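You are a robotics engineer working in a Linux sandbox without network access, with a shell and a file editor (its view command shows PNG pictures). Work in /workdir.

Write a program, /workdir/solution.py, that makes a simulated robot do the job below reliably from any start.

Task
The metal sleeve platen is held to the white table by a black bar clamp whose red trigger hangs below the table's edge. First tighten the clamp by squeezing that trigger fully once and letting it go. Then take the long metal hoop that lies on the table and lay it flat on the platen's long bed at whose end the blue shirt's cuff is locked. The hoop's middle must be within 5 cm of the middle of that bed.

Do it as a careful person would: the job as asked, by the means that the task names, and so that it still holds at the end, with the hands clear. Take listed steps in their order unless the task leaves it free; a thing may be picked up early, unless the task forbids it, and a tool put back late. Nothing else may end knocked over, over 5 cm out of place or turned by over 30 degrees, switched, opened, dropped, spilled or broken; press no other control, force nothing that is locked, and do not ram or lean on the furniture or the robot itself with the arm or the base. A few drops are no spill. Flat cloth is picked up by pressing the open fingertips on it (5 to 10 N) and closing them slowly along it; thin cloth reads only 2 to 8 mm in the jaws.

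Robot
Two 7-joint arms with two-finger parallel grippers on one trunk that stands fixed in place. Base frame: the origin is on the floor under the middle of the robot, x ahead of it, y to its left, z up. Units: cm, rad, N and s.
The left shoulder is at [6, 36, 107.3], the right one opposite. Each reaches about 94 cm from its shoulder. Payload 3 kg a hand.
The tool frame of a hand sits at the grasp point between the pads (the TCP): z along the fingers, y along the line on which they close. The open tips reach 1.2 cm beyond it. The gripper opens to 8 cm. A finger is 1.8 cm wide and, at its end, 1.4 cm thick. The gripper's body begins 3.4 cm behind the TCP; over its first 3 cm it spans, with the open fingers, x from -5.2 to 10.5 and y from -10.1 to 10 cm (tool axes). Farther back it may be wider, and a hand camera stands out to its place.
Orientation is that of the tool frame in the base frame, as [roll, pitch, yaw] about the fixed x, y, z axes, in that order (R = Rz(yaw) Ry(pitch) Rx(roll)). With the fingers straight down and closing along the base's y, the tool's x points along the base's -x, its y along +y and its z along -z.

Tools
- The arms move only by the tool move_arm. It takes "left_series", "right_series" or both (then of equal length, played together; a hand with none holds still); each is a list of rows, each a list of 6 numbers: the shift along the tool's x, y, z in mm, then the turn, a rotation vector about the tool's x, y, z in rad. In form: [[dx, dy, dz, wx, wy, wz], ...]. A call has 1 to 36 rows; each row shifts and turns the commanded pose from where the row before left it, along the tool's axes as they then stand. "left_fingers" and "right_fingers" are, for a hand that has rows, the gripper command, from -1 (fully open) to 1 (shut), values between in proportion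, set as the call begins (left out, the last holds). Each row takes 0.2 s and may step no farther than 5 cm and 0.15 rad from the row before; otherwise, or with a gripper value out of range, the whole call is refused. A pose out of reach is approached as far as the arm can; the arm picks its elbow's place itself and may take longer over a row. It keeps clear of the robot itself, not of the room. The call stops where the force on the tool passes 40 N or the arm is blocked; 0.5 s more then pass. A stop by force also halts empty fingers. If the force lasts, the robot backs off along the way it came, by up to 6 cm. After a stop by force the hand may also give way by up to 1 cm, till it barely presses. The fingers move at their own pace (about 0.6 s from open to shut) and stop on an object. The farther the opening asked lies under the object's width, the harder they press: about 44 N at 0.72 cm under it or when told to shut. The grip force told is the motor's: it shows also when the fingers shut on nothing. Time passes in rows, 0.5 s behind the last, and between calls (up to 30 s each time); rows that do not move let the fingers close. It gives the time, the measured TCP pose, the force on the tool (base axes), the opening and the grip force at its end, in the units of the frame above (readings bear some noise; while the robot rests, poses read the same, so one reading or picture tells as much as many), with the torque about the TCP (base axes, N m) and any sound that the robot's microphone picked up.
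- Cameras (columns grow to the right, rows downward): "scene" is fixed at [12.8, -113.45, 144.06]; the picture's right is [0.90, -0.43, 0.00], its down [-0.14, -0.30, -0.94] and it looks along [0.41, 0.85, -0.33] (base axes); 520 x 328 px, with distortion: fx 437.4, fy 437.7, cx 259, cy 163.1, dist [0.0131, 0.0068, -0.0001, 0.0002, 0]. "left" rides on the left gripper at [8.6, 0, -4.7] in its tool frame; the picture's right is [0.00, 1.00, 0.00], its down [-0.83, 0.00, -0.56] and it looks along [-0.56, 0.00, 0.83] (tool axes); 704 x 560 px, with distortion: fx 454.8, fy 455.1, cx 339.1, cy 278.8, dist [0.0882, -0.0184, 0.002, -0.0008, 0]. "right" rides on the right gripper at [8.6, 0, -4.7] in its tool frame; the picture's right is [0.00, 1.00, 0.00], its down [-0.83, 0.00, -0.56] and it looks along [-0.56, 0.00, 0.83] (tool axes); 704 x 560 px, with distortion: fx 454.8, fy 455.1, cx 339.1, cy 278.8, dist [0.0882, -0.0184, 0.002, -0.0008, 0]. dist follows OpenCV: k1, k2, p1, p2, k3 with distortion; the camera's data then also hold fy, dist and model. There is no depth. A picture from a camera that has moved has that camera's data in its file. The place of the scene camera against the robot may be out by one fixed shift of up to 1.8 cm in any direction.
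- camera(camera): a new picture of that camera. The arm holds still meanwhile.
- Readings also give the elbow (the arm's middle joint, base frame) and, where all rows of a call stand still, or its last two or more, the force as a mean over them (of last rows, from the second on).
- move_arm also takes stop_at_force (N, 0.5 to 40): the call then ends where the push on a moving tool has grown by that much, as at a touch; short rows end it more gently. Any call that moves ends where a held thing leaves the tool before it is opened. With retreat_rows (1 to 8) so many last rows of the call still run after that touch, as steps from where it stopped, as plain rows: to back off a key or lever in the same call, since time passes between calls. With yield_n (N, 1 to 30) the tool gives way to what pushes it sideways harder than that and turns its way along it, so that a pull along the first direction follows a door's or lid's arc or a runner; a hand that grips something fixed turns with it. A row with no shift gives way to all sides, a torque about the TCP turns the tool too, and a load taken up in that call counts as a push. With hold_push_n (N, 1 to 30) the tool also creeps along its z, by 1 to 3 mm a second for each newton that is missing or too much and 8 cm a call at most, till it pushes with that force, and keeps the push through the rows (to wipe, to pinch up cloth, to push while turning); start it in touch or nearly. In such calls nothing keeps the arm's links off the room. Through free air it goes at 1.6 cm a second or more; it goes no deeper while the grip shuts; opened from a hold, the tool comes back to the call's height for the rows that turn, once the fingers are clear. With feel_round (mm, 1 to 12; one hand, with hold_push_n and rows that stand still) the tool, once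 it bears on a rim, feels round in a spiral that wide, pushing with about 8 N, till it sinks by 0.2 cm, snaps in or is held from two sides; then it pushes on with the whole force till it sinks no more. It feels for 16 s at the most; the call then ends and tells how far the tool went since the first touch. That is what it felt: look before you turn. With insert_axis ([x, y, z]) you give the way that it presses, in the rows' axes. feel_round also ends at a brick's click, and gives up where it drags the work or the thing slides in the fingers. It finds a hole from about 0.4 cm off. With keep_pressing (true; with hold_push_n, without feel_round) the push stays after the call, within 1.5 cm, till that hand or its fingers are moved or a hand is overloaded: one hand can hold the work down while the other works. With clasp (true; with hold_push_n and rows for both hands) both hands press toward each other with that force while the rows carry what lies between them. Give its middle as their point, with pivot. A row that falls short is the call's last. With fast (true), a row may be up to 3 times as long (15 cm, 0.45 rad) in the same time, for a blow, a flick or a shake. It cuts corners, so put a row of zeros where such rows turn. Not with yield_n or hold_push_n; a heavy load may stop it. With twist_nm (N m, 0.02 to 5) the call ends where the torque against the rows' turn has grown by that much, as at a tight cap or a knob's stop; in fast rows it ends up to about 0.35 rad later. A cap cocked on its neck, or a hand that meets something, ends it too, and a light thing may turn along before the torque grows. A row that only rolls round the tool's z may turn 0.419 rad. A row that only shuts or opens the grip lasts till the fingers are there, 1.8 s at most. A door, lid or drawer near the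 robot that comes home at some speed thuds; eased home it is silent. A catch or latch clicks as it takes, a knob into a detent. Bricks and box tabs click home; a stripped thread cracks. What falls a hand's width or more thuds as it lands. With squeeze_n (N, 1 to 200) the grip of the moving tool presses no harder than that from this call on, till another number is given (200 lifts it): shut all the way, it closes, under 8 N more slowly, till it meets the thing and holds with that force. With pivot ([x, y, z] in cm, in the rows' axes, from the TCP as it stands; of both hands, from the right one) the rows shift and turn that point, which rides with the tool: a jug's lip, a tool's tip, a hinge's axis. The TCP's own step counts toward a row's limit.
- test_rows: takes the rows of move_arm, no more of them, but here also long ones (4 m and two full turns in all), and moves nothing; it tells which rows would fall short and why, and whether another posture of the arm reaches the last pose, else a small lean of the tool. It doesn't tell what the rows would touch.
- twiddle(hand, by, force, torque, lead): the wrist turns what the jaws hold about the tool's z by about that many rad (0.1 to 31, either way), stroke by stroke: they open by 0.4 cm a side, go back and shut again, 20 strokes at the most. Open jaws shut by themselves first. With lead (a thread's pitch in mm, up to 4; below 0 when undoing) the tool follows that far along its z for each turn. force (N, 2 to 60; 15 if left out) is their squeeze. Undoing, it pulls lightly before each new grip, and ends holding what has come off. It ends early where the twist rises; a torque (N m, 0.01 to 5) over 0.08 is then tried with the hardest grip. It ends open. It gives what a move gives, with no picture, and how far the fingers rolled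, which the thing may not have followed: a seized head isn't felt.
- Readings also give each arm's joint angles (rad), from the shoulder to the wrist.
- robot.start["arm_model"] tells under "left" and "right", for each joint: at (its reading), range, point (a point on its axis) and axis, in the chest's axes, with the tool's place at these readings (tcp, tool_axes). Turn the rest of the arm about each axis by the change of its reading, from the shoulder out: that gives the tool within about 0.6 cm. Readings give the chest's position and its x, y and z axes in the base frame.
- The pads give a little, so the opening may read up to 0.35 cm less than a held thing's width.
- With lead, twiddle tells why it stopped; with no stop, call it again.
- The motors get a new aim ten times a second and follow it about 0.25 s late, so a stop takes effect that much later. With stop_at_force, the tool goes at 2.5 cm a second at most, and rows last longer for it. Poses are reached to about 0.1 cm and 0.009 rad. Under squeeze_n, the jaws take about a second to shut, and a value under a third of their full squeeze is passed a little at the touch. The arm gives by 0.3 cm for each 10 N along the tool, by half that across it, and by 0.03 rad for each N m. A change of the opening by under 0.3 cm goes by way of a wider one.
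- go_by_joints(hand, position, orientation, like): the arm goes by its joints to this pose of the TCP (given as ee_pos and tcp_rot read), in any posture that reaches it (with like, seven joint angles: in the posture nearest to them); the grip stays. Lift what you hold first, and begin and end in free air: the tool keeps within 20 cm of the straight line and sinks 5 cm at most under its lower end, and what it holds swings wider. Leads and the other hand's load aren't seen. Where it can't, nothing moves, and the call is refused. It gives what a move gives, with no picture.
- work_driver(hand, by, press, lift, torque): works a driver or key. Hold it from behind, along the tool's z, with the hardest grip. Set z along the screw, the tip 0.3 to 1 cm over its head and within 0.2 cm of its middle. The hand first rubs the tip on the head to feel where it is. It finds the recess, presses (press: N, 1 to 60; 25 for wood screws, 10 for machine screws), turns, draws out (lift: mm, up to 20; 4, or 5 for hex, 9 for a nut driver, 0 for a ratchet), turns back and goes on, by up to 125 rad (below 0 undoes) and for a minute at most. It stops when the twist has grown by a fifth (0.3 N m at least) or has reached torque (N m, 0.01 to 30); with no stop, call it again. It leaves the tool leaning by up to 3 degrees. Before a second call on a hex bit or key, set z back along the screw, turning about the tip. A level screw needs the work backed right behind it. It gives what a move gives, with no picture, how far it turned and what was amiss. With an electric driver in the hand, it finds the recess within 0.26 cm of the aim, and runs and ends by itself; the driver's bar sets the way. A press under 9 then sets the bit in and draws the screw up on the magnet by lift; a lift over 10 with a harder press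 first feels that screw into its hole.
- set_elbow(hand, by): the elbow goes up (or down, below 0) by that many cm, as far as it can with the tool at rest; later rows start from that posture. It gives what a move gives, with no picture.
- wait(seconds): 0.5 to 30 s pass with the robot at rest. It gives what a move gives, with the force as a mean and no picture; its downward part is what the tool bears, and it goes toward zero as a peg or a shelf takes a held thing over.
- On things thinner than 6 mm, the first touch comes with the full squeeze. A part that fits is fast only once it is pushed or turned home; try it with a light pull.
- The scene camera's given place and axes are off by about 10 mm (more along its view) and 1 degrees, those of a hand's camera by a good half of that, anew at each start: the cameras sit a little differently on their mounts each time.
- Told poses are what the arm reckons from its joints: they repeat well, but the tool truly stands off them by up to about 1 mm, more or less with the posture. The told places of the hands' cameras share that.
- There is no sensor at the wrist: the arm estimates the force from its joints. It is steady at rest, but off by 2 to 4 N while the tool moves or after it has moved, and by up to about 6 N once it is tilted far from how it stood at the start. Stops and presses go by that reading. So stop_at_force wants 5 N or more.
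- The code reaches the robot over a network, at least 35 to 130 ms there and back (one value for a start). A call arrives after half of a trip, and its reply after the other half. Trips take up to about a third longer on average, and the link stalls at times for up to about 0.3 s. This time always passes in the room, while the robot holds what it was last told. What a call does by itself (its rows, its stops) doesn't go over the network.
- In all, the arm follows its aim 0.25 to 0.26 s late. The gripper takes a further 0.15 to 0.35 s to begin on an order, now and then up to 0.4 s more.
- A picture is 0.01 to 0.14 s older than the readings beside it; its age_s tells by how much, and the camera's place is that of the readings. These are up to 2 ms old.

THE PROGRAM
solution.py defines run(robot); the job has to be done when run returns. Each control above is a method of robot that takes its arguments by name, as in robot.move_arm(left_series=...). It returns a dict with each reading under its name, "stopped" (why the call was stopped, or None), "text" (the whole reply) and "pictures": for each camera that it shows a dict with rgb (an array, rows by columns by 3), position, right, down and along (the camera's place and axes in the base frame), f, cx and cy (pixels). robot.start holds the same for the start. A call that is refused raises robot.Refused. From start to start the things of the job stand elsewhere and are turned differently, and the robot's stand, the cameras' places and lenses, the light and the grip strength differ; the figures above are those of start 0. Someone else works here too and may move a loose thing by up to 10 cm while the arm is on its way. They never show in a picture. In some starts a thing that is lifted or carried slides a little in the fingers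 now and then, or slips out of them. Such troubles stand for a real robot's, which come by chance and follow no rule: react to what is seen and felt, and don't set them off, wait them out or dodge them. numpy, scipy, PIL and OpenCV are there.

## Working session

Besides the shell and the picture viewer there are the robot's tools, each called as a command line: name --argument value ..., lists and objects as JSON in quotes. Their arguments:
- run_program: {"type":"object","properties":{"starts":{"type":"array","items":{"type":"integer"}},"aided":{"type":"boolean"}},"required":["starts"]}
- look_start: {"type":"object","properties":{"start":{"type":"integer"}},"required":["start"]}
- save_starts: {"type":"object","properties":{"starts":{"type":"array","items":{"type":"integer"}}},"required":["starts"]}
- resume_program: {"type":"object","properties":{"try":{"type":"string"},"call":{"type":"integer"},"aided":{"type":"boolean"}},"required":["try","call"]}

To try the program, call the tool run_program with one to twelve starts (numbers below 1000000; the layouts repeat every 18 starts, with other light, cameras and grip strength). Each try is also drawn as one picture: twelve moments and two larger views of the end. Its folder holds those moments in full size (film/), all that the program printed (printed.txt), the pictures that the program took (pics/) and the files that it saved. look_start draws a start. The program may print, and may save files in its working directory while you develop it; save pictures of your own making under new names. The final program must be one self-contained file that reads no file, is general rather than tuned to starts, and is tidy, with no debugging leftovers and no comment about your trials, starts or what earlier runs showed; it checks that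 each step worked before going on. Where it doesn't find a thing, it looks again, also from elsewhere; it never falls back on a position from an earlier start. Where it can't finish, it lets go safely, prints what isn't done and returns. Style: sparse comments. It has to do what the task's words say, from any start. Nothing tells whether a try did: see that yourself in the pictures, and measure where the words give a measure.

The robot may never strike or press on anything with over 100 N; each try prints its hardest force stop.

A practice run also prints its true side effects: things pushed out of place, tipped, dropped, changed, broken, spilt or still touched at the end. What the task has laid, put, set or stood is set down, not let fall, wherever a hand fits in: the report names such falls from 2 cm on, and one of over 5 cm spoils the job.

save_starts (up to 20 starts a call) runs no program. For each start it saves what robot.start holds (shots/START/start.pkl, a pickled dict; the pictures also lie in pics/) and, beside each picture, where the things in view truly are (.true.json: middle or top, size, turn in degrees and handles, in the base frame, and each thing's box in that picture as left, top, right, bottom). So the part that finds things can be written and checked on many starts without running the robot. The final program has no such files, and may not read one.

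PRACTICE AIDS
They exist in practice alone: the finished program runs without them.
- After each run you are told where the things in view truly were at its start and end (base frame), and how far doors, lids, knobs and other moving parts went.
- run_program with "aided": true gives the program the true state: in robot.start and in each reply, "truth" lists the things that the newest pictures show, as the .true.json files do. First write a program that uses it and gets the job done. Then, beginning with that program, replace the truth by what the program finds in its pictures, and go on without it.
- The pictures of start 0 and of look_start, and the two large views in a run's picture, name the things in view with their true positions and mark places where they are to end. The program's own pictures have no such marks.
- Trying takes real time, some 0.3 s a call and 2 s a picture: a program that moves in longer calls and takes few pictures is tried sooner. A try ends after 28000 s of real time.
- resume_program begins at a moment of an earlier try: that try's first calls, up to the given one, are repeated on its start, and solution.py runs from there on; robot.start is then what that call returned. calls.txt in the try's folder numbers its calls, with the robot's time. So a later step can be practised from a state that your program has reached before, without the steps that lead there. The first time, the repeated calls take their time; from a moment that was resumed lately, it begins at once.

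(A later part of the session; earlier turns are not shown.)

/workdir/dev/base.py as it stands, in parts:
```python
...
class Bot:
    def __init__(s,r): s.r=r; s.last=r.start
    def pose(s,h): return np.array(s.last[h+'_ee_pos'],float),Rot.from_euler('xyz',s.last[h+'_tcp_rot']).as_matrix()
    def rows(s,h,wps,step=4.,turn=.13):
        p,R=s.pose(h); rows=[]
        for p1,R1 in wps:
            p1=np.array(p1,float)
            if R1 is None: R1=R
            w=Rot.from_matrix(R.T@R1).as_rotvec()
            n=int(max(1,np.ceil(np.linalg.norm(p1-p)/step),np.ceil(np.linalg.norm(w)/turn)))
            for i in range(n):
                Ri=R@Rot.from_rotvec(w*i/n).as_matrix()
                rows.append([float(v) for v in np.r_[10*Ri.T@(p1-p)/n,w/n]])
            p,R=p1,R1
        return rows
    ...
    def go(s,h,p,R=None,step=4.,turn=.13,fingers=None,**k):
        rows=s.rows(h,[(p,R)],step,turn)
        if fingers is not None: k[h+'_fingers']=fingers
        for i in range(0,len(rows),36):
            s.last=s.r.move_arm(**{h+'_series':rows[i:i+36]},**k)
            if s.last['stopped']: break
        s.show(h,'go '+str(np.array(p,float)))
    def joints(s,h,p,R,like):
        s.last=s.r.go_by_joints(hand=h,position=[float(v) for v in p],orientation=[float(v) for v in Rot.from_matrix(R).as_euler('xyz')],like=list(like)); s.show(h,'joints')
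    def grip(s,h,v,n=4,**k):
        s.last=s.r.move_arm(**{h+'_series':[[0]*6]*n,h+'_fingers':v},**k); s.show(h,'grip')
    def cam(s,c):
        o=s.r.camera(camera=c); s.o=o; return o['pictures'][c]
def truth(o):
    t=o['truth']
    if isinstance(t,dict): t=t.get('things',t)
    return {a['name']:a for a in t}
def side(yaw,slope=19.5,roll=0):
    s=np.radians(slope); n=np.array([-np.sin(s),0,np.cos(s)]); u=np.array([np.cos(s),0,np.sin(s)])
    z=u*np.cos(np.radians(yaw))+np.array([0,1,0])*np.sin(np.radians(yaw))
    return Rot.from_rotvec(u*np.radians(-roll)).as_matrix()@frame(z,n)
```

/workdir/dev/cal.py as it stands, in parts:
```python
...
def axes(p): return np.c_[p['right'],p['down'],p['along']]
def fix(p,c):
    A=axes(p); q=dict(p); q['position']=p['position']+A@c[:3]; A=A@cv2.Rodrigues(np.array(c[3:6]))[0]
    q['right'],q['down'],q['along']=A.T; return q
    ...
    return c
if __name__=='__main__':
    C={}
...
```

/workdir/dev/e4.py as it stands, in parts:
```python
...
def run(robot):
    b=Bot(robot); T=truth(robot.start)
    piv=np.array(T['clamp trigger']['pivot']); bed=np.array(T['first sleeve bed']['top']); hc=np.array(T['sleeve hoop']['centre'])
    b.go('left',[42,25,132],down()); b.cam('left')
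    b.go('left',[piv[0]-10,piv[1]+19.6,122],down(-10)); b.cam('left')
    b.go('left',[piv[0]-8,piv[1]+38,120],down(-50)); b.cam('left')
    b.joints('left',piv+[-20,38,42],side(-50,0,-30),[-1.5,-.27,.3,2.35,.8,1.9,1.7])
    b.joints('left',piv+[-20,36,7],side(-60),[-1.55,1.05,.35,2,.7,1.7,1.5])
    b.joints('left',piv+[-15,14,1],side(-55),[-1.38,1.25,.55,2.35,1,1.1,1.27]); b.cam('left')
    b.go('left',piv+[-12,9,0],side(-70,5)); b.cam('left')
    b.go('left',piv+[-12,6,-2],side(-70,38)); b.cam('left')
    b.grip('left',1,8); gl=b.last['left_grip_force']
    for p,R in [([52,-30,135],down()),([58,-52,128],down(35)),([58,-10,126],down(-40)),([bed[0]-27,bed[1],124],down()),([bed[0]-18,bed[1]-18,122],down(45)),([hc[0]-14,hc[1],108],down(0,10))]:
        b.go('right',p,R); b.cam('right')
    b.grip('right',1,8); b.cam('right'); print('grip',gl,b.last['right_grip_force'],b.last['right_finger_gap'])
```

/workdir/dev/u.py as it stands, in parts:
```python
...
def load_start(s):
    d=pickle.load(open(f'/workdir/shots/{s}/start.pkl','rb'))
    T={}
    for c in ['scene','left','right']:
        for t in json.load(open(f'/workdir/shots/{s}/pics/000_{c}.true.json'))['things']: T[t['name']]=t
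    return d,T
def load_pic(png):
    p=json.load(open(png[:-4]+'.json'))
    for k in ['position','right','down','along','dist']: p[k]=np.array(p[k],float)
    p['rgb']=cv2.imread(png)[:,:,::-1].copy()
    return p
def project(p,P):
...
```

View /workdir/dev/o.png

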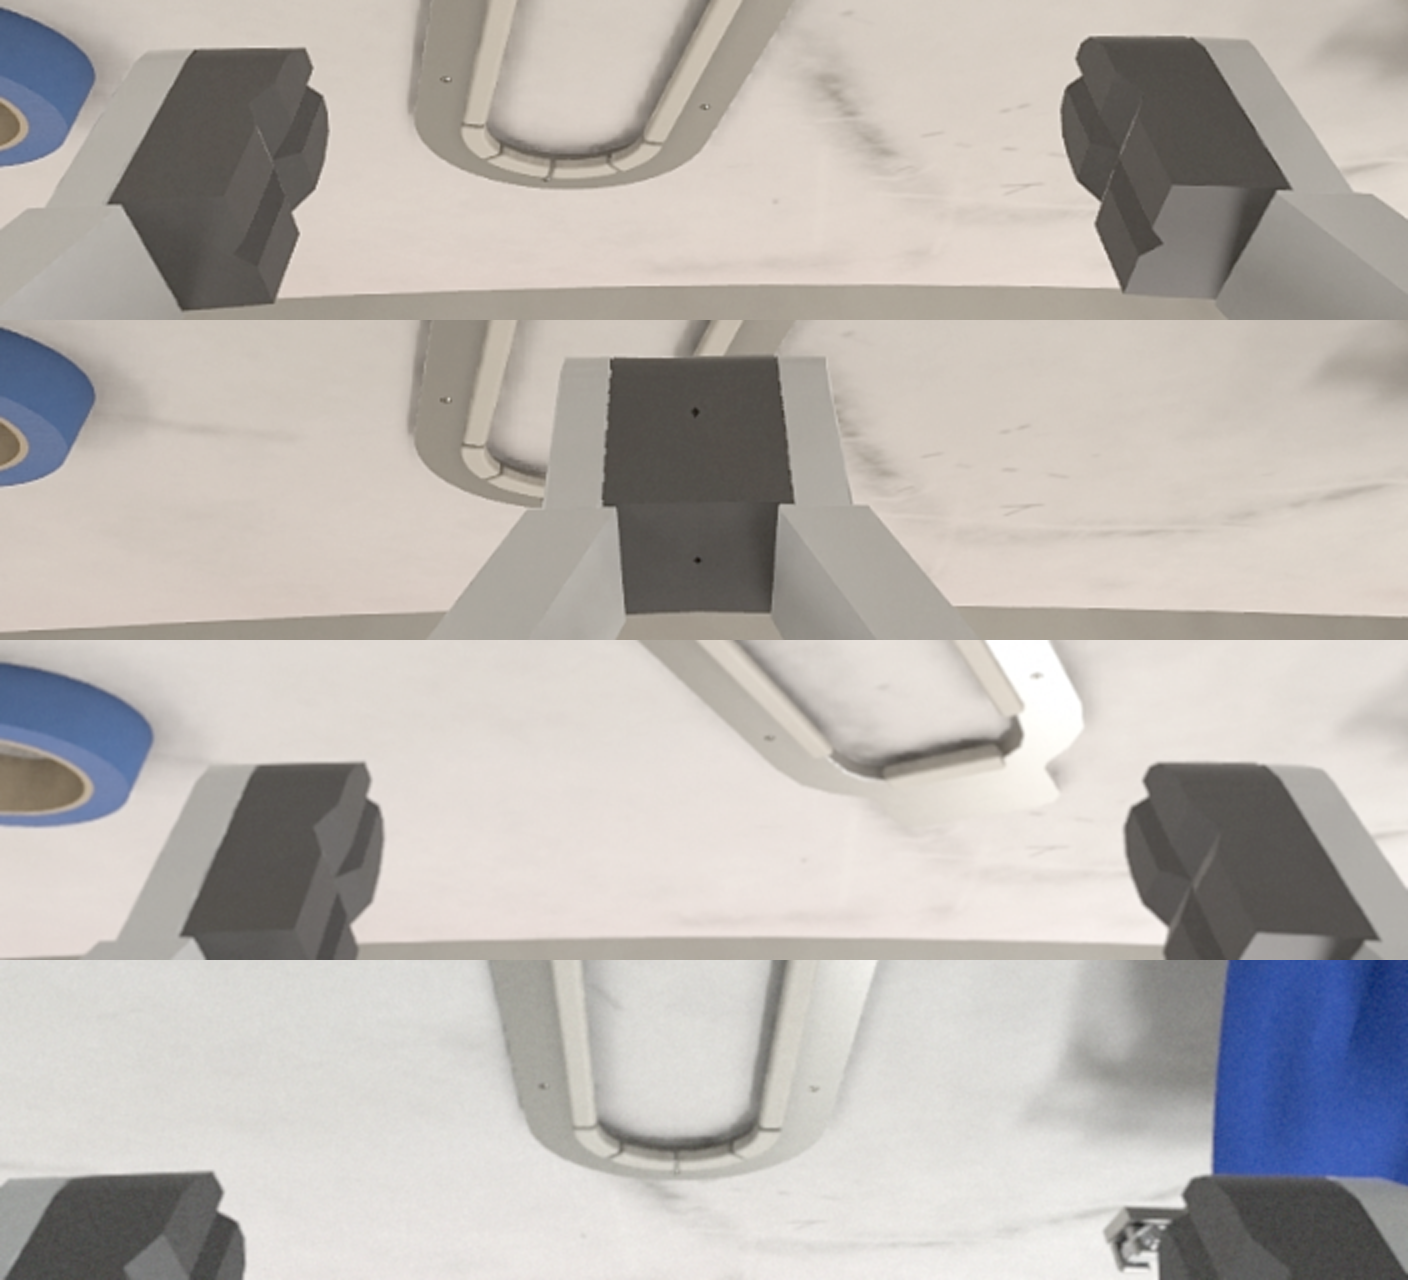

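```bash
cd /workdir/dev; cat > shape.py <<'E'
from u import *
from cal import fix,axes
from scipy import ndimage as ni
np.set_printoptions(precision=2,suppress=True,linewidth=200)
def rv(v): return cv2.Rodrigues(np.asarray(v,float))[0]
def unit(v): return v/np.linalg.norm(v,axis=-1,keepdims=True)
def seg(a,b,n,out):
    P=np.linspace(a,b,n); return np.hstack([P,np.tile(unit(np.subtract(b,a)*1.),(n,1)),np.tile(out,(n,1))])
def arc(c,r,n,s=1):
    a=np.linspace(1.65,2*np.pi-1.65,n); o=np.c_[np.cos(a),np.sin(a),0*a]
    return np.hstack([np.array(c)+r*o,np.cross([0,0,1],o),s*o])
S=dict(fx=.9,fz=1.15,fy=.9,fy2=.9,zp=.65,zs=1.1,si=4.0,so=5.2,ho=7.5,tab=4.5,e0=25.,e1=26.3,hr=-24.,he=31.5,se=21.3,
 zl=-.8,zt=.7,pw=3.65,pc=-24.,bw=8.,bc=-24.,sp=40.,pe=25.5,be=25.,
 hx0=-12.2,hz0=4.7,hx1=-11.9,hz1=3.3,hz2=4.9,hz3=8.5,hw=.9,hr_=.4,tx0=-9.8,tz0=-3.2,tx1=-9.5,tz1=-4.0,tz2=-1.5,tz3=0.1,tw=.6,tr=.3,df=0.,dcx=0.,dcy=0.)
def fingers(S,eye=None):
    return np.vstack([m for s in(1,-1) for m in (seg([S['fx'],s*4.12,S['fz']],[S['fx'],s*4.75,S['fz']],8,[0,0,1]),seg([S['fx'],s*(4+S['fy']),.85],[S['fx'],s*(4+S['fy2']),-.3],10,[0,s,0]))])
def hoop(S,eye=None):
    p,t=S['zp'],S['zs']; m=[arc([S['hr'],0,p],S['ho'],16),arc([S['hr'],0,t],S['so'],8),arc([S['hr'],0,t],S['si'],8,-1),seg([S['he'],-3.3,p],[S['he'],3.3,p],8,[1,0,0]),seg([S['e0'],-2.5,t],[S['e0'],2.5,t],6,[-1,0,0]),seg([S['e1'],-2.5,t],[S['e1'],2.5,t],6,[1,0,0])]
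    for s in(1,-1):
        m+=[seg([-24,s*S['ho'],p],[21,s*S['ho'],p],24,[0,s,0]),seg([-23,s*S['so'],t],[20.5,s*S['so'],t],24,[0,s,0]),seg([-23,s*S['si'],t],[20.5,s*S['si'],t],24,[0,-s,0]),seg([27.7,s*S['tab'],p],[30.2,s*S['tab'],p],3,[0,s,0])]
    return np.vstack(m)
def platen(S,eye=None):
    m=[]
    for y in(0,S['sp']):
        m+=[arc([S['bc'],y,S['zl']],S['bw'],16),arc([S['pc'],y,S['zt']],S['pw'],10)]
        for s in(1,-1):
            cut=y==0 and s<0
            m+=[seg([-24,y+s*S['bw'],S['zl']],[-4 if cut else 18,y+s*S['bw'],S['zl']],20,[0,s,0]),seg([-24,y+s*S['pw'],S['zt']],[3 if cut else 20,y+s*S['pw'],S['zt']],20,[0,s,0])]
    m+=[seg([S['pe'],38.5,S['zt']],[S['pe'],41.5,S['zt']],4,[1,0,0])]
    return np.vstack(m)
def lever(prof,w,r,eye):
    m=[]; prof=np.array([[x,0,z] for x,z in prof]); Y=np.array([0,1.,0])
    for a,b,n in zip(prof,prof[1:],(10,5,10)):
        t=unit(b-a); o=np.cross(Y,t)
        if o@(a-prof.mean(0))<0: o=-o
        for s in(1,-1):
            e=seg(a+s*w*Y,b+s*w*Y,n,o); v=unit(np.cross(t,eye-e[0,:3])); v*=np.sign(v@(o+s*Y))
            e[:,:3]+=r*v; e[:,6:]=v
            if v@o<0 or v@Y*s<0: e[:,6:]=0
            m.append(e)
    for i in(1,2):
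        v=unit(np.cross(Y,eye-prof[i])); d=[unit(prof[i]-prof[j]) for j in(i-1,i+1)]; v*=np.sign(v@(d[0]+d[1]))
        e=seg(prof[i]-w*Y+r*v,prof[i]+w*Y+r*v,4,v)
        if min(v@d[0],v@d[1])<0: e[:,6:]=0
        m.append(e)
    return np.vstack(m)
def clamp(S,eye):
    return np.vstack([lever([(-3,S['hz3']),(S['hx0'],S['hz0']),(S['hx1'],S['hz1']),(-3,S['hz2'])],S['hw'],S['hr_'],eye),lever([(-1.5,S['tz3']),(S['tx0'],S['tz0']),(S['tx1'],S['tz1']),(-1.5,S['tz2'])],S['tw'],S['tr'],eye)])
CAMR=np.array([[0,1,0],[-.8266,0,-.5628],[-.5628,0,.8266]]).T; CAMP=np.array([8.55,0,-4.75])
def prep(p):
    im=p['rgb'].astype(np.float32)
    p['g']=cv2.GaussianBlur(np.sqrt(im.mean(2)/255)*255,(0,0),.8)
    im=cv2.GaussianBlur(im,(0,0),1); p['r']=-(im[...,0]-im[...,1])*3
def pj(p,P,S):
    return (project(p,P)-[p['cx'],p['cy']])*(1+S['df']/455)+[p['cx']+S['dcx'],p['cy']+S['dcy']]
def match(p,W,ch,signed,R):
    uv=pj(p,W[:,:3],S); t=unit(pj(p,W[:,:3]+.05*W[:,3:6],S)-uv); n=t[:,::-1]*[1,-1]
    sg=np.sign(((pj(p,W[:,:3]+.05*W[:,6:],S)-uv)*n).sum(1)); n*=sg[:,None]
    ok=np.isfinite(uv).all(1)&(sg!=0); uv=np.nan_to_num(uv); n=np.nan_to_num(n); t=np.nan_to_num(t)
    ok&=(uv>4).all(1)&(uv<[699,555]).all(1)
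    d=np.arange(-R-1,R+1.01,.5)
    xy=uv[:,None,None]+d[None,:,None,None]*n[:,None,None]+np.array([-2,0,2])[None,None,:,None]*t[:,None,None]
    pr=ni.map_coordinates(p[ch],[xy[...,1],xy[...,0]],order=1,mode='nearest').mean(2)
    g=pr[:,2:]-pr[:,:-2]; g=g if signed else np.abs(g)
    a,b,c=g[:,:-2],g[:,1:-1],g[:,2:]; d=d[2:-2]
    sc=np.where((b>=a)&(b>c)&(b>1.5),np.sqrt(np.abs(b))*np.exp(-d**2/(2*(R/2)**2)),0); k=sc.argmax(1); i=np.arange(len(k))
    ok&=sc[i,k]>0; a,b,c=a[i,k],b[i,k],c[i,k]
    off=d[k]+.25*(a-c)/np.minimum(a-2*b+c,-1e-6)
    return ok,uv+off[:,None]*n,n
def place(M,R,t): return np.hstack([M[:,:3]@R.T+t,M[:,3:6]@R.T,M[:,6:]@R.T])
def finger_search(ps):
    p=ps[0]; W=place(fingers(S),*p['tool']); A=axes(p)
    g=np.mean([q['g'] for q in ps],0); best=np.zeros(3)
    uv=project(p,W[:,:3]); t=unit(project(p,W[:,:3]+.05*W[:,3:6])-uv); n=t[:,::-1]*[1,-1]; n*=np.sign(((project(p,W[:,:3]+.05*W[:,6:])-uv)*n).sum(1))[:,None]
    for rng,st,bl in((2.4,.15,4),(.3,.04,1.5)):
        gy,gx=np.gradient(cv2.GaussianBlur(g,(0,0),bl)); a=np.arange(-rng,rng+.01,st); C=np.stack(np.meshgrid(a,a,a),-1).reshape(-1,3)+best
        q=np.nan_to_num(project(p,W[None,:,:3]-(C@A.T)[:,None])).round().astype(int); ins=(q>0).all(2)&(q<[704,560]).all(2); q*=ins[...,None]
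        s=np.clip((gx[q[...,1],q[...,0]]*n[:,0]+gy[q[...,1],q[...,0]]*n[:,1])*bl,-10,18)*ins
        best=C[s.sum(1).argmax()]
    return np.r_[best,0,0,0]
if __name__=='__main__':
    X={};X0={};SG={};OBS=[]
    for r in (0,3,4,7,9,11,12,15):
        d,T=load_start(r); h=T['sleeve hoop']
        for k,v,sg in(('hoop',[*h['centre'][:2],90,0,0,np.radians(h['yaw'])],[.04,.04,.001,1e-5,1e-5,.005]),('platen',[*T['first sleeve bed']['top'],0,0,0],[.03,.03,.001,1e-5,1e-5,1e-4]),('clamp',[*T['clamp trigger']['pivot'],0,0,0],[.04,.04,.04,1e-5,1e-5,1e-4])):
            X[r,k]=np.array(v);X0[r,k]=np.array(v);SG[r,k]=np.array(sg)
        for hd in('left','right'):
            fs=sorted(glob.glob(f'../runs/007_start{r}/pics/*_{hd}.png'))[1:7]; ps=[load_pic(f) for f in fs]
            for p in ps:
                prep(p); R=axes(p)@CAMR.T; p['tool']=(R,p['position']-R@CAMP)
            X[r,hd]=finger_search(ps[:3]); X0[r,hd]=np.zeros(6); SG[r,hd]=np.array([.7,.7,.7,.01,.01,.01])
            print(r,hd,X[r,hd][:3])
            for i,p in enumerate(ps):
                if i<3: OBS.append((r,hd,p,'fingers'))
                if hd=='left':
                    if i<3: OBS.append((r,hd,p,'platen'))
                    if i!=1 and i!=2: OBS.append((r,hd,p,'clamp'))
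                else:
                    if i in(0,1,2,5): OBS.append((r,hd,p,'hoop'))
                    if i in(0,1,3,4): OBS.append((r,hd,p,'platen'))
    keys=list(X); names=list(S); S0=dict(S); N=6*len(keys)+len(names)
    FN=dict(fingers=fingers,hoop=hoop,platen=platen,clamp=clamp)
    def world(p,k,c,x,S):
        q=fix(p,c); R,t=p['tool'] if k=='fingers' else (rv([0,0,x[5]])@rv([x[3],x[4],0]),x[:3])
        return q,place(FN[k](S,R.T@(q['position']-t)),R,t)
    for it,Rr in enumerate([14,12,10,8,6,5,4,3,3,2.5,2.5,2.5]):
        H=np.zeros((N,N)); g=np.zeros(N); st={}
        for r,hd,p,k in OBS:
            c=X[r,hd]; ko=(r,k if k!='fingers' else 'hoop'); x=X[ko]
            q,W=world(p,k,c,x,S); ok,tg,n=match(q,W,'r' if k=='clamp' else 'g',k in('clamp','fingers'),Rr*(2 if k=='clamp' else 1))
            if k!='fingers': ok&=~((tg[:,1]>400)&(np.abs(tg[:,0]-340)>130))
            if ok.sum()<3: continue
            def res(c,x,S):
                q,W=world(p,k,c,x,S); return ((pj(q,W[ok,:3],S)-tg[ok])*n[ok]).sum(1)
            e=res(c,x,S); J=np.zeros((len(e),N))
            for j in range(6):
                dd=np.eye(6)[j]*1e-4
                J[:,6*keys.index((r,hd))+j]=(res(c+dd,x,S)-e)/1e-4; J[:,6*keys.index(ko)+j]=(res(c,x+dd,S)-e)/1e-4
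            lo,hi=dict(fingers=('fx','fy2'),hoop=('zp','se'),platen=('zl','be'),clamp=('hx0','tr'))[k]
            for j in list(range(names.index(lo),names.index(hi)+1))+[len(names)-3,len(names)-2,len(names)-1]:
                J[:,6*len(keys)+j]=(res(c,x,{**S,names[j]:S[names[j]]+1e-4})-e)/1e-4
            w=1/(1+(e/(Rr/4))**2)/(Rr/3)**2; H+=J.T@(J*w[:,None]); g+=J.T@(w*e); st.setdefault(k,[]).append(e)
        for i,k in enumerate(keys):
            s=slice(6*i,6*i+6); H[s,s]+=np.diag(SG[k]**-2.); g[s]+=(X[k]-X0[k])/SG[k]**2
        for j,nm in enumerate(names):
            sg=.002 if nm in('sp',) else (3 if it>5 else .01) if nm[0]=='d' else .03 if nm in('ho','hr','he','bw') else .4; i=6*len(keys)+j; H[i,i]+=sg**-2; g[i]+=(S[nm]-S0[nm])/sg**2
        dx=-np.linalg.solve(H,g)
        for i,k in enumerate(keys): X[k]=X[k]+dx[6*i:6*i+6]
        for j,nm in enumerate(names): S[nm]+=dx[6*len(keys)+j]
        print(it,{k:(len(np.hstack(v)),round(float(np.median(np.abs(np.hstack(v)))),2)) for k,v in st.items()})
    print({k:round(float(v),2) for k,v in S.items()})
    for k in keys:
        if k[1] in('left','right'): print(k,X[k]*[1,1,1,57.3,57.3,57.3])
    pickle.dump((X,S),open('shape.pkl','wb'))
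E
python - <<'E'
from u import *
from cal import axes
from scipy.spatial.transform import Rotation as Rot
for s in (0,1,2,3):
  d,T=load_start(s)
  for h in('left','right'):
    R=Rot.from_euler('xyz',d[h+'_tcp_rot']).as_matrix(); p=d['pictures'][h]
    print(s,h,R.T@(p['position']-d[h+'_ee_pos']),(R.T@axes(p)).T[2].round(4).tolist(),p['f'],p['cx'],p['cy'],p['dist'].tolist())
E
```

```text
0 left [ 8.52 -0.02 -4.68] [-0.5627, 0.0002, 0.8267] 454.8 339.1 278.8 [0.0882, -0.0184, 0.002, -0.0008, 0.0]
0 right [ 8.59  0.05 -4.89] [-0.563, 0.0005, 0.8265] 454.8 339.1 278.8 [0.0882, -0.0184, 0.002, -0.0008, 0.0]
1 left [ 8.63 -0.02 -4.71] [-0.5633, 0.0016, 0.8263] 454.8 339.1 278.8 [0.0882, -0.0184, 0.002, -0.0008, 0.0]
1 right [ 8.54 -0.03 -4.81] [-0.5635, 0.001, 0.8261] 454.8 339.1 278.8 [0.0882, -0.0184, 0.002, -0.0008, 0.0]
2 left [ 8.59  0.02 -4.7 ] [-0.5639, -0.0002, 0.8258] 454.8 339.1 278.8 [0.0882, -0.0184, 0.002, -0.0008, 0.0]
2 right [ 8.6  -0.03 -4.84] [-0.5636, -0.0007, 0.826] 454.8 339.1 278.8 [0.0882, -0.0184, 0.002, -0.0008, 0.0]
3 left [ 8.58 -0.04 -4.69] [-0.5632, -0.0001, 0.8263] 454.8 339.1 278.8 [0.0882, -0.0184, 0.002, -0.0008, 0.0]
3 right [ 8.57  0.03 -4.8 ] [-0.5629, -0.0015, 0.8265] 454.8 339.1 278.8 [0.0882, -0.0184, 0.002, -0.0008, 0.0]
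```

```bash
cd /workdir/dev; sed -i 's/CAMR=np.array(\[\[0,1,0\],\[-.8266,0,-.5628\],\[-.5628,0,.8266\]\]).T; CAMP=np.array(\[8.55,0,-4.75\])/CAMR=np.array([[0,1,0],[-.8263,0,-.5633],[-.5633,0,.8263]]).T; CAMP=np.array([8.6,0,-4.7])/' shape.py; time python shape.py 2>&1 | grep -v -i warn | tail -48
```

```text
0 left [-0.99 -0.24 -0.58]
0 right [0.02 0.02 0.02]
3 left [-0.09  0.13 -0.47]
3 right [-0.54 -0.39 -0.51]
4 left [ 0.24 -0.06  0.24]
4 right [-0.21  0.28  0.06]
7 left [-0.62  0.39  0.81]
7 right [ 0.06 -0.24  0.77]
9 left [-0.36 -0.43  1.41]
9 right [-0.06 -0.02 -0.43]
11 left [ 0.28 -0.21  0.21]
11 right [-0.81 -0.47  0.06]
12 left [ 0.58 -0.47  1.13]
12 right [-0.51  0.02  0.02]
15 left [ 0.06 -0.13 -0.73]
15 right [-0.21 -0.43  1.86]
0 {'fingers': (1597, 0.89), 'platen': (5157, 3.43), 'clamp': (1764, 4.32), 'hoop': (5690, 1.92)}
1 {'fingers': (1638, 0.3), 'platen': (5142, 2.39), 'clamp': (1764, 1.17), 'hoop': (5693, 0.85)}
2 {'fingers': (1632, 0.25), 'platen': (5122, 1.22), 'clamp': (1762, 0.78), 'hoop': (5701, 0.65)}
3 {'fingers': (1637, 0.22), 'platen': (5117, 0.71), 'clamp': (1756, 0.66), 'hoop': (5695, 0.58)}
4 {'fingers': (1637, 0.24), 'platen': (5109, 0.6), 'clamp': (1761, 0.61), 'hoop': (5688, 0.55)}
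5 {'fingers': (1637, 0.22), 'platen': (5109, 0.56), 'clamp': (1761, 0.58), 'hoop': (5681, 0.54)}
6 {'fingers': (1637, 0.21), 'platen': (5106, 0.52), 'clamp': (1737, 0.54), 'hoop': (5634, 0.53)}
7 {'fingers': (1628, 0.18), 'platen': (5100, 0.51), 'clamp': (1727, 0.47), 'hoop': (5597, 0.51)}
8 {'fingers': (1625, 0.17), 'platen': (5102, 0.49), 'clamp': (1726, 0.44), 'hoop': (5589, 0.5)}
9 {'fingers': (1622, 0.16), 'platen': (5091, 0.47), 'clamp': (1713, 0.42), 'hoop': (5571, 0.49)}
10 {'fingers': (1622, 0.16), 'platen': (5092, 0.46), 'clamp': (1712, 0.42), 'hoop': (5563, 0.49)}
11 {'fingers': (1622, 0.17), 'platen': (5093, 0.46), 'clamp': (1712, 0.41), 'hoop': (5551, 0.48)}
{'fx': 0.84, 'fz': 1.03, 'fy': 1.01, 'fy2': 1.02, 'zp': 0.78, 'zs': 0.95, 'si': 4.06, 'so': 5.21, 'ho': 7.52, 'tab': 4.44, 'e0': 25.61, 'e1': 25.61, 'hr': -24.09, 'he': 31.59, 'se': 21.3, 'zl': 0.11, 'zt': 1.53, 'pw': 3.47, 'pc': -24.11, 'bw': 7.48, 'bc': -24.07, 'sp': 39.99, 'pe': 24.82, 'be': 25.0, 'hx0': -12.45, 'hz0': 4.4, 'hx1': -12.17, 'hz1': 3.5, 'hz2': 5.37, 'hz3': 8.27, 'hw': 0.63, 'hr_': 0.82, 'tx0': -9.92, 'tz0': -3.44, 'tx1': -9.76, 'tz1': -3.83, 'tz2': -1.31, 'tz3': 0.11, 'tw': 0.6, 'tr': 0.55, 'df': -1.95, 'dcx': -0.76, 'dcy': -1.52}
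(0, 'left') [-1.15 -0.2  -0.82  0.07  0.7   0.05]
(0, 'right') [ 0.07  0.1  -0.26  0.34  0.06  0.52]
(3, 'left') [-0.12  0.12 -0.73 -0.09  0.19  0.33]
(3, 'right') [-0.46 -0.29 -0.79  0.47 -0.65 -0.11]
(4, 'left') [ 0.24 -0.05 -0.01 -0.01  0.25  0.29]
(4, 'right') [-0.12  0.38 -0.2   0.37 -0.2   0.61]
(7, 'left') [-0.69  0.45  0.58 -0.07 -0.23 -0.7 ]
(7, 'right') [ 0.06 -0.21  0.55  0.16 -0.22 -0.1 ]
(9, 'left') [-0.39 -0.45  1.21 -0.31  0.17  0.09]
(9, 'right') [-0.12  0.03 -0.65  0.2   0.23  0.02]
(11, 'left') [ 0.18 -0.12 -0.12  0.67  0.2  -0.56]
(11, 'right') [-0.74 -0.47 -0.16 -0.08 -0.35  0.25]
(12, 'left') [ 0.55 -0.45  0.96  0.46 -0.3  -0.9 ]
(12, 'right') [-0.6   0.08 -0.23  0.24  0.2  -0.43]
(15, 'left') [ 0.12 -0.27 -0.94 -0.93 -0.35  0.09]
(15, 'right') [-0.19 -0.39  1.62  0.28 -0.2  -0.09]
real	0m34.365s
user	1m3.305s
sys	0m0.671s
```

```bash
cd /workdir/dev; cat > a.py <<'E'
from shape import *
X,S=pickle.load(open('shape.pkl','rb'))
r=4; d,T=load_start(r)
fs=sorted(glob.glob(f'../runs/007_start{r}/pics/*_left.png'))[1:7]; ims=[]
for i in(3,4,5):
    p=fix(load_pic(fs[i]),X[r,'left']); t=X[r,'clamp'][:3]
    M=clamp(S,p['position']-t); M=M[np.abs(M[:,6:]).sum(1)>0]
    im=(255*(p['rgb'][:,:,::-1]/255.)**.6).astype(np.uint8).copy()
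    for u in pj(p,M[:,:3]+t,S): cv2.circle(im,tuple(np.round(u).astype(int)),1,(0,255,0),-1)
    ims.append(im[:,130:630])
cv2.imwrite('o.png',np.hstack(ims))
E
python a.py
```

```text
(no output)
```

View /workdir/dev/o.png

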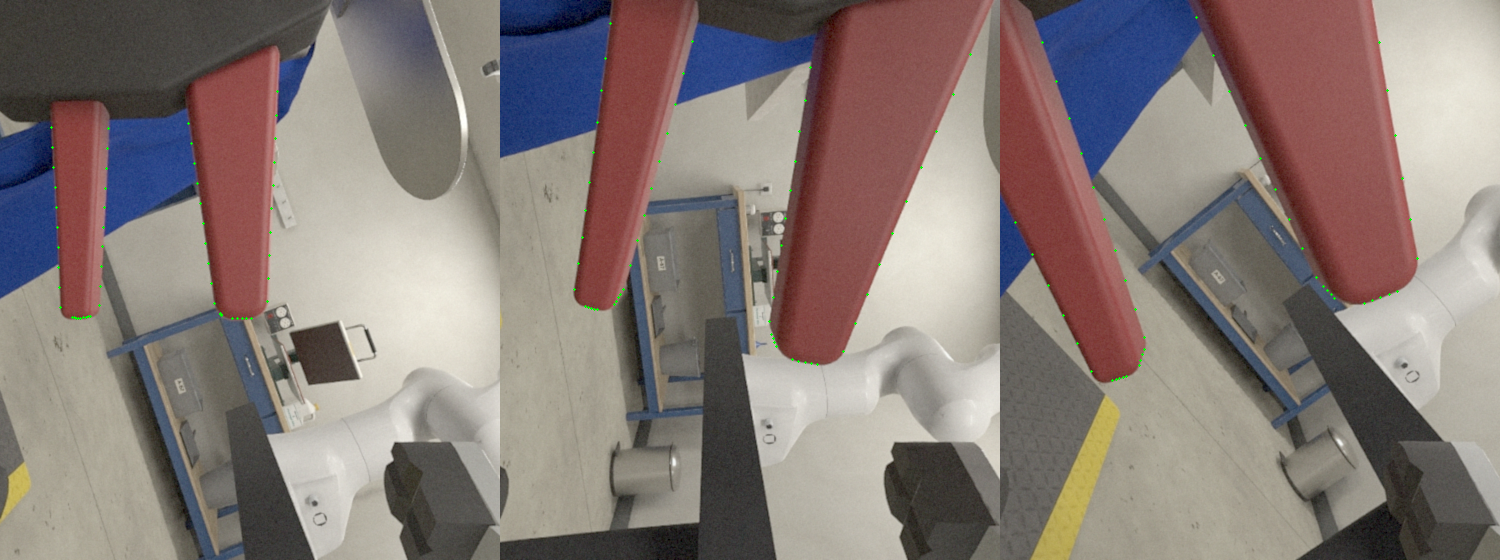

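```bash
cd /workdir; python - <<'E'
s=open('dev/base.py').read()
s=s.replace("def __init__(s,r): s.r=r; s.last=r.start","def __init__(s,r): s.r=r; s.last=r.start; s.aim={}")
s=s.replace("p,R=s.pose(h); rows=[]","p,R=s.aim.get(h) or s.pose(h); rows=[]")
s=s.replace("        s.show(h,'go '+str(np.array(p,float)))","""        R=R if R is not None else (s.aim.get(h) or s.pose(h))[1]
        s.aim[h]=None if s.last['stopped'] or np.linalg.norm(s.pose(h)[0]-p)>2 else (np.array(p,float),R)
        s.show(h,'go '+str(np.array(p,float)))""")
s=s.replace("like=list(like));","like=list(like)); s.aim[h]=None;")
open('dev/base.py','w').write(s)
E
cat > dev/e5.py <<'E'
def show(s,h,tag=''):
    l=s.last; T=truth(l); t=T.get('clamp trigger',{})
    print(tag[:4],'F',l[h+'_force'],'gap',l[h+'_finger_gap'],l[h+'_grip_force'],'ang',t.get('now'),'q1',l[h+'_joint angles'][0],l['stopped'] or '',l.get('heard') or '')
Bot.show=show
def run(robot):
    b=Bot(robot); T=truth(robot.start)
    piv=np.array(T['clamp trigger']['pivot'])
    b.joints('left',piv+[-20,38,42],side(-50,0,-30),[-1.5,-.27,.3,2.35,.8,1.9,1.7])
    b.joints('left',piv+[-20,36,7],side(-60),[-1.55,1.05,.35,2,.7,1.7,1.5])
    b.joints('left',piv+[-15,14,1],side(-55),[-1.38,1.25,.55,2.35,1,1.1,1.27]); b.cam('left')
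    def at(th,s,out=0,up=0):
        a=np.radians(17-th); E=piv-9.8*np.array([np.cos(a),0,np.sin(a)])+(up-1.36)*np.array([-np.sin(a),0,np.cos(a)])
        R=side(-70,s); return E+4*R[:,1]-.9*R[:,0]-out*R[:,2],R
    b.go('left',*at(0,38,4,-.7)); b.go('left',*at(0,38,0,-.7),step=1)
    for th,up in((0,.2),(5,.35),(10,.5),(13.5,.6)): b.go('left',*at(th,38,0,up),step=.3)
    for s in(30,22,14): b.go('left',*at(13.5,s,0,.6),step=.3)
    b.grip('left',1,8); b.cam('left')
    p,R=b.aim['left']
    for i in range(12):
        if np.linalg.norm(b.last['left_force'])>33: break
        p=p+[0,0,.12]; b.go('left',p,R)
    b.cam('left')
    b.go('left',*at(13.5,14,0,.6),step=.3)
    b.grip('left',-1,8)
    b.go('left',*at(13.5,38,0,.6),step=.3)
    b.go('left',*at(6,38,0,.3),step=.3)
    b.go('left',*at(0,38,0,-.7),step=.3); b.go('left',*at(0,38,4,-.7))
E
cat dev/base.py dev/e5.py > solution.py
```

```text
(no output)
```

run_program --starts '[0,15]' --aided true

```text
start 0: the program ran to its end; ended at 42 s after 31 calls; force stops 0; side effects: none; picture: runs/008_start0/film.png
truly, at the start (base frame, cm): clamp trigger middle [53.7, 29.6, 69.1], turned to -0.0 degrees (shut 0.0, open 24.0); sleeve hoop middle [92.1, -23.4, 90.6], turned 28.0 degrees; first sleeve bed top [79.3, 9.2, 96.8], turned 0.0 degrees; bar clamp middle [67.2, 29.6, 79.1], turned 0.0 degrees; sleeve platen middle [82.3, 29.1, 94.1], turned 0.0 degrees; clamp release button middle [59.3, 27.4, 80.6], slid to -0.0 (shut 0.0, open 0.6); clamp jaw middle [60.9, 29.6, 77.4], slid to 0.05 (shut 0.0, open -10.5)
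truly, at the end (base frame, cm): clamp trigger middle [53.7, 29.6, 69.1], turned to -0.0 degrees (shut 0.0, open 24.0); sleeve hoop middle [92.1, -23.4, 90.6], turned 28.0 degrees; first sleeve bed top [79.3, 9.2, 96.8], turned 0.0 degrees; clamp jaw middle [60.9, 29.6, 77.4], slid to 0.07 (shut 0.0, open -10.5); clamp release button middle [59.3, 27.4, 80.6], slid to -0.0 (shut 0.0, open 0.6); bar clamp middle [67.2, 29.6, 79.1], turned 0.0 degrees; long-sleeved shirt middle [65.4, -3.6, 55.5], its own corners (two of the hem, then the upper outer ends) [[63.8, -6.1, 21.7], [58.3, -11.4, 48.2], [64.8, 11.2, 82.4], [62.3, 4.9, 38.3]], the middle of its top edge [65.3, 12.1, 59.6], 22% lying open
truly, parts that move: clamp trigger turns from 0 (shut) to 24 (open) degrees: -0 at the start, -0 to 24 on the way, -0 at the end; clamp release button slides from 0 (shut) to 6 (open) mm: -0 at the start, -0 to -0 on the way, -0 at the end; clamp jaw slides from 0 (shut) to -105 (open) mm: 0.5 at the start, 0.5 to 0.7 on the way, 0.7 at the end
join F [3.1, -0.6, -1.4] gap 8.0 0.1 ang -0.0 q1 -1.899  
join F [3.2, 1.5, 0.0] gap 8.0 0.0 ang -0.0 q1 -1.487  
join F [2.6, -0.6, -0.1] gap 8.0 0.1 ang -0.0 q1 -1.442  
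go [ F [0.4, 0.2, 1.7] gap 8.0 0.0 ang -0.0 q1 -1.237  
go [ F [2.7, -1.0, -0.2] gap 8.0 0.1 ang -0.0 q1 -1.201  
go [ F [4.2, -3.4, -7.8] gap 8.0 0.3 ang 0.7 q1 -1.208  
go [ F [10.1, -4.0, -18.4] gap 8.01 0.7 ang 4.7 q1 -1.227  
go [ F [9.5, -5.1, -25.1] gap 8.01 0.6 ang 9.2 q1 -1.236  
go [ F [10.0, -5.4, -28.8] gap 8.01 1.0 ang 12.6 q1 -1.241  
go [ F [6.6, -5.7, -27.6] gap 8.01 0.6 ang 12.7 q1 -1.223  
go [ F [4.4, -6.0, -28.8] gap 8.01 0.4 ang 12.5 q1 -1.206  
go [ F [1.8, -3.5, -27.5] gap 8.01 0.5 ang 12.8 q1 -1.201  
grip F [-4.2, 1.3, -3.9] gap 6.49 40.1 ang 21.5 q1 -1.21  click
go [ F [-3.6, 0.8, -7.8] gap 6.46 38.2 ang 21.7 q1 -1.21  
go [ F [-3.0, 0.4, -11.5] gap 6.43 37.6 ang 21.9 q1 -1.21  
go [ F [-2.7, -0.1, -15.4] gap 6.4 36.0 ang 22.1 q1 -1.21  
go [ F [-2.1, 0.1, -16.5] gap 6.06 37.7 ang 24.0 q1 -1.211  
go [ F [-2.0, -0.3, -20.0] gap 6.05 43.6 ang 24.0 q1 -1.21  
go [ F [-1.6, -1.1, -24.5] gap 6.05 44.1 ang 24.0 q1 -1.21  
go [ F [-1.5, -1.8, -28.2] gap 6.05 43.9 ang 24.0 q1 -1.21  
go [ F [-0.7, -2.5, -31.7] gap 6.05 43.3 ang 24.0 q1 -1.21  
go [ F [-0.3, -3.0, -35.1] gap 6.05 43.8 ang 24.0 q1 -1.21  
go [ F [-4.1, 2.8, -0.8] gap 6.05 44.0 ang 24.0 q1 -1.206  
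grip F [-1.3, -0.8, -8.1] gap 8.0 2.0 ang 17.4 q1 -1.204  
go [ F [5.5, -1.5, -7.0] gap 8.0 2.0 ang 17.2 q1 -1.239  
go [ F [3.4, -1.5, -3.0] gap 7.99 1.3 ang 8.2 q1 -1.218  
go [ F [3.4, -1.0, 0.2] gap 7.95 0.1 ang -0.0 q1 -1.203  
go [ F [1.8, 0.1, 0.4] gap 7.95 0.1 ang -0.0 q1 -1.225

start 15: the program ran to its end; ended at 41 s after 29 calls; force stops 0; side effects: none; picture: runs/008_start15/film.png
truly, at the start (base frame, cm): clamp trigger middle [53.7, 19.6, 69.1], turned to -0.0 degrees (shut 0.0, open 24.0); sleeve hoop middle [84.6, -28.5, 90.6], turned 179.0 degrees; first sleeve bed top [79.3, -0.8, 96.8], turned 0.0 degrees; bar clamp middle [67.2, 19.6, 79.1], turned 0.0 degrees; sleeve platen middle [82.3, 19.1, 94.1], turned 0.0 degrees
truly, at the end (base frame, cm): clamp trigger middle [53.7, 19.6, 69.1], turned to -0.0 degrees (shut 0.0, open 24.0); sleeve hoop middle [84.6, -28.5, 90.6], turned 179.0 degrees; first sleeve bed top [79.3, -0.8, 96.8], turned 0.0 degrees; clamp jaw middle [60.9, 19.6, 77.4], slid to 0.06 (shut 0.0, open -10.5); clamp release button middle [59.3, 17.4, 80.6], slid to -0.0 (shut 0.0, open 0.6); bar clamp middle [67.2, 19.6, 79.1], turned 0.0 degrees; long-sleeved shirt middle [65.4, -13.6, 55.5], its own corners (two of the hem, then the upper outer ends) [[63.8, -16.1, 21.7], [58.3, -21.4, 48.2], [64.8, 1.2, 82.4], [62.3, -5.1, 38.3]], the middle of its top edge [65.3, 2.1, 59.6], 22% lying open
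truly, parts that move: clamp trigger turns from 0 (shut) to 24 (open) degrees: -0 at the start, -0 to 17.5 on the way, -0 at the end; clamp jaw slides from 0 (shut) to -105 (open) mm: 0.5 at the start, 0.5 to 0.6 on the way, 0.6 at the end; clamp release button slides from 0 (shut) to 6 (open) mm: -0 at the start, -0 to -0 on the way, -0 at the end
join F [-2.0, 1.2, 1.2] gap 8.0 0.0 ang -0.0 q1 -1.618  
join F [-3.2, 0.7, 3.1] gap 8.0 0.0 ang -0.0 q1 -1.44  
join F [-2.9, -0.2, 3.7] gap 8.0 0.1 ang -0.0 q1 -1.368  
go [ F [-2.6, 0.3, 2.4] gap 8.0 0.1 ang -0.0 q1 -1.119  
go [ F [-2.4, -0.4, 3.1] gap 8.0 0.0 ang -0.0 q1 -1.075  
go [ F [-2.0, -1.3, -1.1] gap 8.0 0.1 ang 0.3 q1 -1.086  
go [ F [3.6, -3.3, -13.5] gap 8.0 0.1 ang 3.8 q1 -1.093  
go [ F [3.7, -5.0, -19.6] gap 8.0 0.2 ang 8.6 q1 -1.114  
go [ F [3.8, -5.1, -23.3] gap 8.0 0.1 ang 11.6 q1 -1.121  
go [ F [2.9, -4.4, -23.3] gap 8.0 0.3 ang 11.7 q1 -1.114  
go [ F [1.2, -2.8, -24.9] gap 8.0 0.4 ang 11.9 q1 -1.103  
go [ F [-4.6, -3.5, -21.0] gap 8.0 0.1 ang 12.4 q1 -1.091  
grip F [-5.2, -1.9, -12.3] gap 7.75 19.9 ang 13.9 q1 -1.091  
go [ F [-7.6, -0.6, -14.8] gap 7.73 18.5 ang 14.1 q1 -1.091  
go [ F [-7.8, -2.8, -17.8] gap 7.66 17.5 ang 14.5 q1 -1.091  click
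go [ F [-7.0, -1.1, -23.7] gap 7.41 20.2 ang 16.1 q1 -1.091  
go [ F [-6.6, -1.9, -26.7] gap 7.34 19.5 ang 16.5 q1 -1.091  
go [ F [-6.4, -2.1, -28.0] gap 7.31 18.5 ang 16.6 q1 -1.093  
go [ F [-5.8, -2.8, -31.2] gap 7.27 17.5 ang 17.0 q1 -1.093  
go [ F [-5.8, -3.1, -32.7] gap 7.27 17.2 ang 17.5 q1 -1.093  
go [ F [-8.3, 0.4, -6.2] gap 7.36 20.8 ang 16.3 q1 -1.1  
grip F [-1.8, -0.6, -9.6] gap 8.0 0.1 ang 13.4 q1 -1.096  
go [ F [-5.9, -1.0, -15.5] gap 8.0 0.0 ang 14.3 q1 -1.117  
go [ F [-1.6, -0.5, 0.0] gap 8.0 0.1 ang 7.6 q1 -1.096  
go [ F [-3.1, -0.1, 3.3] gap 8.0 0.1 ang -0.0 q1 -1.08  
go [ F [-3.6, 1.3, 2.6] gap 8.0 0.0 ang -0.0 q1 -1.114
```

```bash
cd /workdir; cat > dev/e6.py <<'E'
def show(s,h,tag=''):
    l=s.last; T=truth(l); t=T.get('clamp trigger',{})
    p,R=s.pose(h); m=l[h+'_wrist_torque'][1]+np.cross(p-s.piv,l[h+'_force'])[1]/100
    print(tag[:4],'F',l[h+'_force'],'Ty',l[h+'_wrist_torque'][1],'M',round(m,2),'gap',l[h+'_finger_gap'],l[h+'_grip_force'],'ang',t.get('now'),'tool',round(np.degrees(Rot.from_matrix(R@s.R0.T).as_rotvec()[1]),1),round(np.degrees(np.arctan2(p[2]-s.piv[2],s.piv[0]-p[0]))+20,1),'q1',l[h+'_joint angles'][0],l['stopped'] or '',l.get('heard') or '')
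Bot.show=show
def spin(R,a): return R@Rot.from_euler('z',a,degrees=True).as_matrix()
def run(robot):
    b=Bot(robot); T=truth(robot.start)
    piv=b.piv=np.array(T['clamp trigger']['pivot'])
    R0=b.R0=spin(side(-72,20),90+34.3)
    b.joints('left',piv+[-20,38,42],spin(side(-50,0,-30),150),[-1.5,-.27,.3,2.35,.8,1.9,-.8])
    b.joints('left',piv+[-20,36,7],spin(side(-60),135),[-1.55,1.05,.35,2,.7,1.7,-.8])
    b.joints('left',piv+[-12,12,0],spin(side(-60),135),[-1.5,1.35,.6,2.35,.9,1.,-1]); b.cam('left')
    p0=piv-6.9*np.array([np.cos(.35),0,np.sin(.35)])
    Ro=spin(R0,13)
    b.go('left',p0-5*R0[:,2],Ro,fingers=1-6/4); b.cam('left')
    b.go('left',p0,Ro,step=.7,stop_at_force=8); b.cam('left')
    if b.last['stopped']: return
    b.go('left',p0,R0,turn=.05)
    def at(th):
        Q=Rot.from_euler('y',th,degrees=True).as_matrix(); return piv+Q@(p0-piv),Q@R0
    for th in(6,12,18,24,27,30,32,34,36,38,40):
        b.go('left',*at(th),turn=.03)
        if b.last['stopped'] or abs(b.last['left_wrist_torque'][1])>4.6: break
    b.cam('left')
    for t in(24,12,0): b.go('left',*at(t),turn=.05)
    b.go('left',p0,Ro); b.go('left',p0-5*R0[:,2],Ro,step=1); b.cam('left')
E
cat dev/base.py dev/e6.py > solution.py
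```

```text
(no output)
```

run_program --starts '[15]' --aided true

```text
start 15: the program ran to its end; ended at 33 s after 25 calls; force stops 1, the hardest at 47 N; side effects: none; picture: runs/009_start15/film.png
truly, at the start (base frame, cm): clamp trigger middle [53.7, 19.6, 69.1], turned to -0.0 degrees (shut 0.0, open 24.0); sleeve hoop middle [84.6, -28.5, 90.6], turned 179.0 degrees; first sleeve bed top [79.3, -0.8, 96.8], turned 0.0 degrees; bar clamp middle [67.2, 19.6, 79.1], turned 0.0 degrees; sleeve platen middle [82.3, 19.1, 94.1], turned 0.0 degrees
truly, at the end (base frame, cm): clamp trigger middle [53.7, 19.6, 69.1], turned to -0.0 degrees (shut 0.0, open 24.0); sleeve hoop middle [84.6, -28.5, 90.6], turned 179.0 degrees; first sleeve bed top [79.3, -0.8, 96.8], turned 0.0 degrees; clamp jaw middle [60.9, 19.6, 77.4], slid to 0.07 (shut 0.0, open -10.5); clamp release button middle [59.3, 17.4, 80.6], slid to -0.0 (shut 0.0, open 0.6); bar clamp middle [67.2, 19.6, 79.1], turned 0.0 degrees; sleeve platen middle [82.3, 19.1, 94.1], turned 0.0 degrees; long-sleeved shirt middle [65.4, -13.6, 55.5], its own corners (two of the hem, then the upper outer ends) [[63.8, -16.1, 21.7], [58.3, -21.4, 48.2], [64.8, 1.2, 82.4], [62.3, -5.1, 38.3]], the middle of its top edge [65.3, 2.1, 59.6], 22% lying open
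truly, parts that move: clamp trigger turns from 0 (shut) to 24 (open) degrees: -0 at the start, -0 to 24 on the way, -0 at the end; clamp jaw slides from 0 (shut) to -105 (open) mm: 0.5 at the start, 0.5 to 0.7 on the way, 0.7 at the end; clamp release button slides from 0 (shut) to 6 (open) mm: -0 at the start, -0 to -0 on the way, -0 at the end
join F [-1.9, 0.4, 1.1] Ty -0.03 M -0.61 gap 8.0 0.0 ang -0.0 tool -9.0 84.6 q1 -1.407  
join F [-3.0, 0.7, 2.8] Ty 0.18 M 0.53 gap 8.0 0.0 ang -0.0 tool -9.6 39.1 q1 -1.464  
join F [-2.5, 0.6, 3.8] Ty 0.38 M 0.84 gap 8.0 0.1 ang -0.0 tool -9.4 20.0 q1 -1.408  
go [ F [-3.0, 0.0, 2.3] Ty 0.17 M 0.44 gap 6.0 0.1 ang -0.0 tool -12.2 -0.2 q1 -1.155  
go [ F [-2.3, 0.1, 2.7] Ty 0.2 M 0.43 gap 6.0 0.1 ang -0.0 tool -12.2 0.2 q1 -1.054  
go [ F [-6.0, -0.3, 8.3] Ty -0.04 M 0.63 gap 6.05 1.1 ang -0.0 tool -0.3 1.3 q1 -1.028  
go [ F [-0.4, -3.0, -3.6] Ty -0.92 M -1.15 gap 6.19 4.1 ang 3.2 tool 4.5 5.1 q1 -1.026  
go [ F [-0.9, -2.7, -8.8] Ty -1.29 M -1.87 gap 6.28 5.8 ang 7.9 tool 9.6 9.8 q1 -1.025  
go [ F [-1.1, -3.1, -15.1] Ty -1.5 M -2.52 gap 6.3 6.2 ang 13.3 tool 15.4 15.3 q1 -1.021  
go [ F [-3.9, -2.5, -19.4] Ty -1.86 M -3.19 gap 6.39 8.4 ang 18.3 tool 20.7 20.3 q1 -1.014  click
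go [ F [-4.3, -3.9, -23.7] Ty -2.03 M -3.66 gap 6.42 8.4 ang 21.2 tool 23.8 23.4 q1 -1.011  
go [ F [-7.1, -2.5, -23.6] Ty -2.24 M -3.89 gap 6.44 9.6 ang 23.5 tool 26.4 25.7 q1 -1.005  
go [ F [-8.1, -2.8, -27.7] Ty -2.99 M -4.92 gap 6.51 10.8 ang 24.0 tool 27.1 26.2 q1 -1.004  
go [ F [-6.7, -3.3, -37.1] Ty -3.59 M -6.13 gap 6.62 13.3 ang 24.0 tool 27.8 26.4 q1 -1.0  
go [ F [-0.5, -0.2, -14.8] Ty -0.97 M -1.94 gap 7.89 0.0 ang 20.1 tool 25.1 24.5 q1 -1.002 stopped in row 2 (left hand): the force on the tool passed its limit at 47 N (the readings are from after the stop); the commanded pose is now the measured one 
go [ F [-2.0, -2.5, -18.4] Ty -0.72 M -2.02 gap 6.97 6.3 ang 20.7 tool 25.5 22.9 q1 -1.005  
go [ F [-1.7, -1.4, -0.9] Ty 0.03 M -0.02 gap 6.69 0.7 ang 12.1 tool 14.6 14.5 q1 -1.016  
go [ F [-1.5, -0.4, 1.5] Ty 0.08 M 0.21 gap 6.67 0.2 ang 0.3 tool 2.9 2.5 q1 -1.018  
go [ F [-1.9, -0.4, 2.3] Ty 0.08 M 0.28 gap 6.67 0.0 ang -0.0 tool -9.6 3.2 q1 -1.045  
go [ F [-3.3, 0.6, 2.3] Ty 0.04 M 0.31 gap 6.67 0.1 ang -0.0 tool -9.4 2.8 q1 -1.103
```

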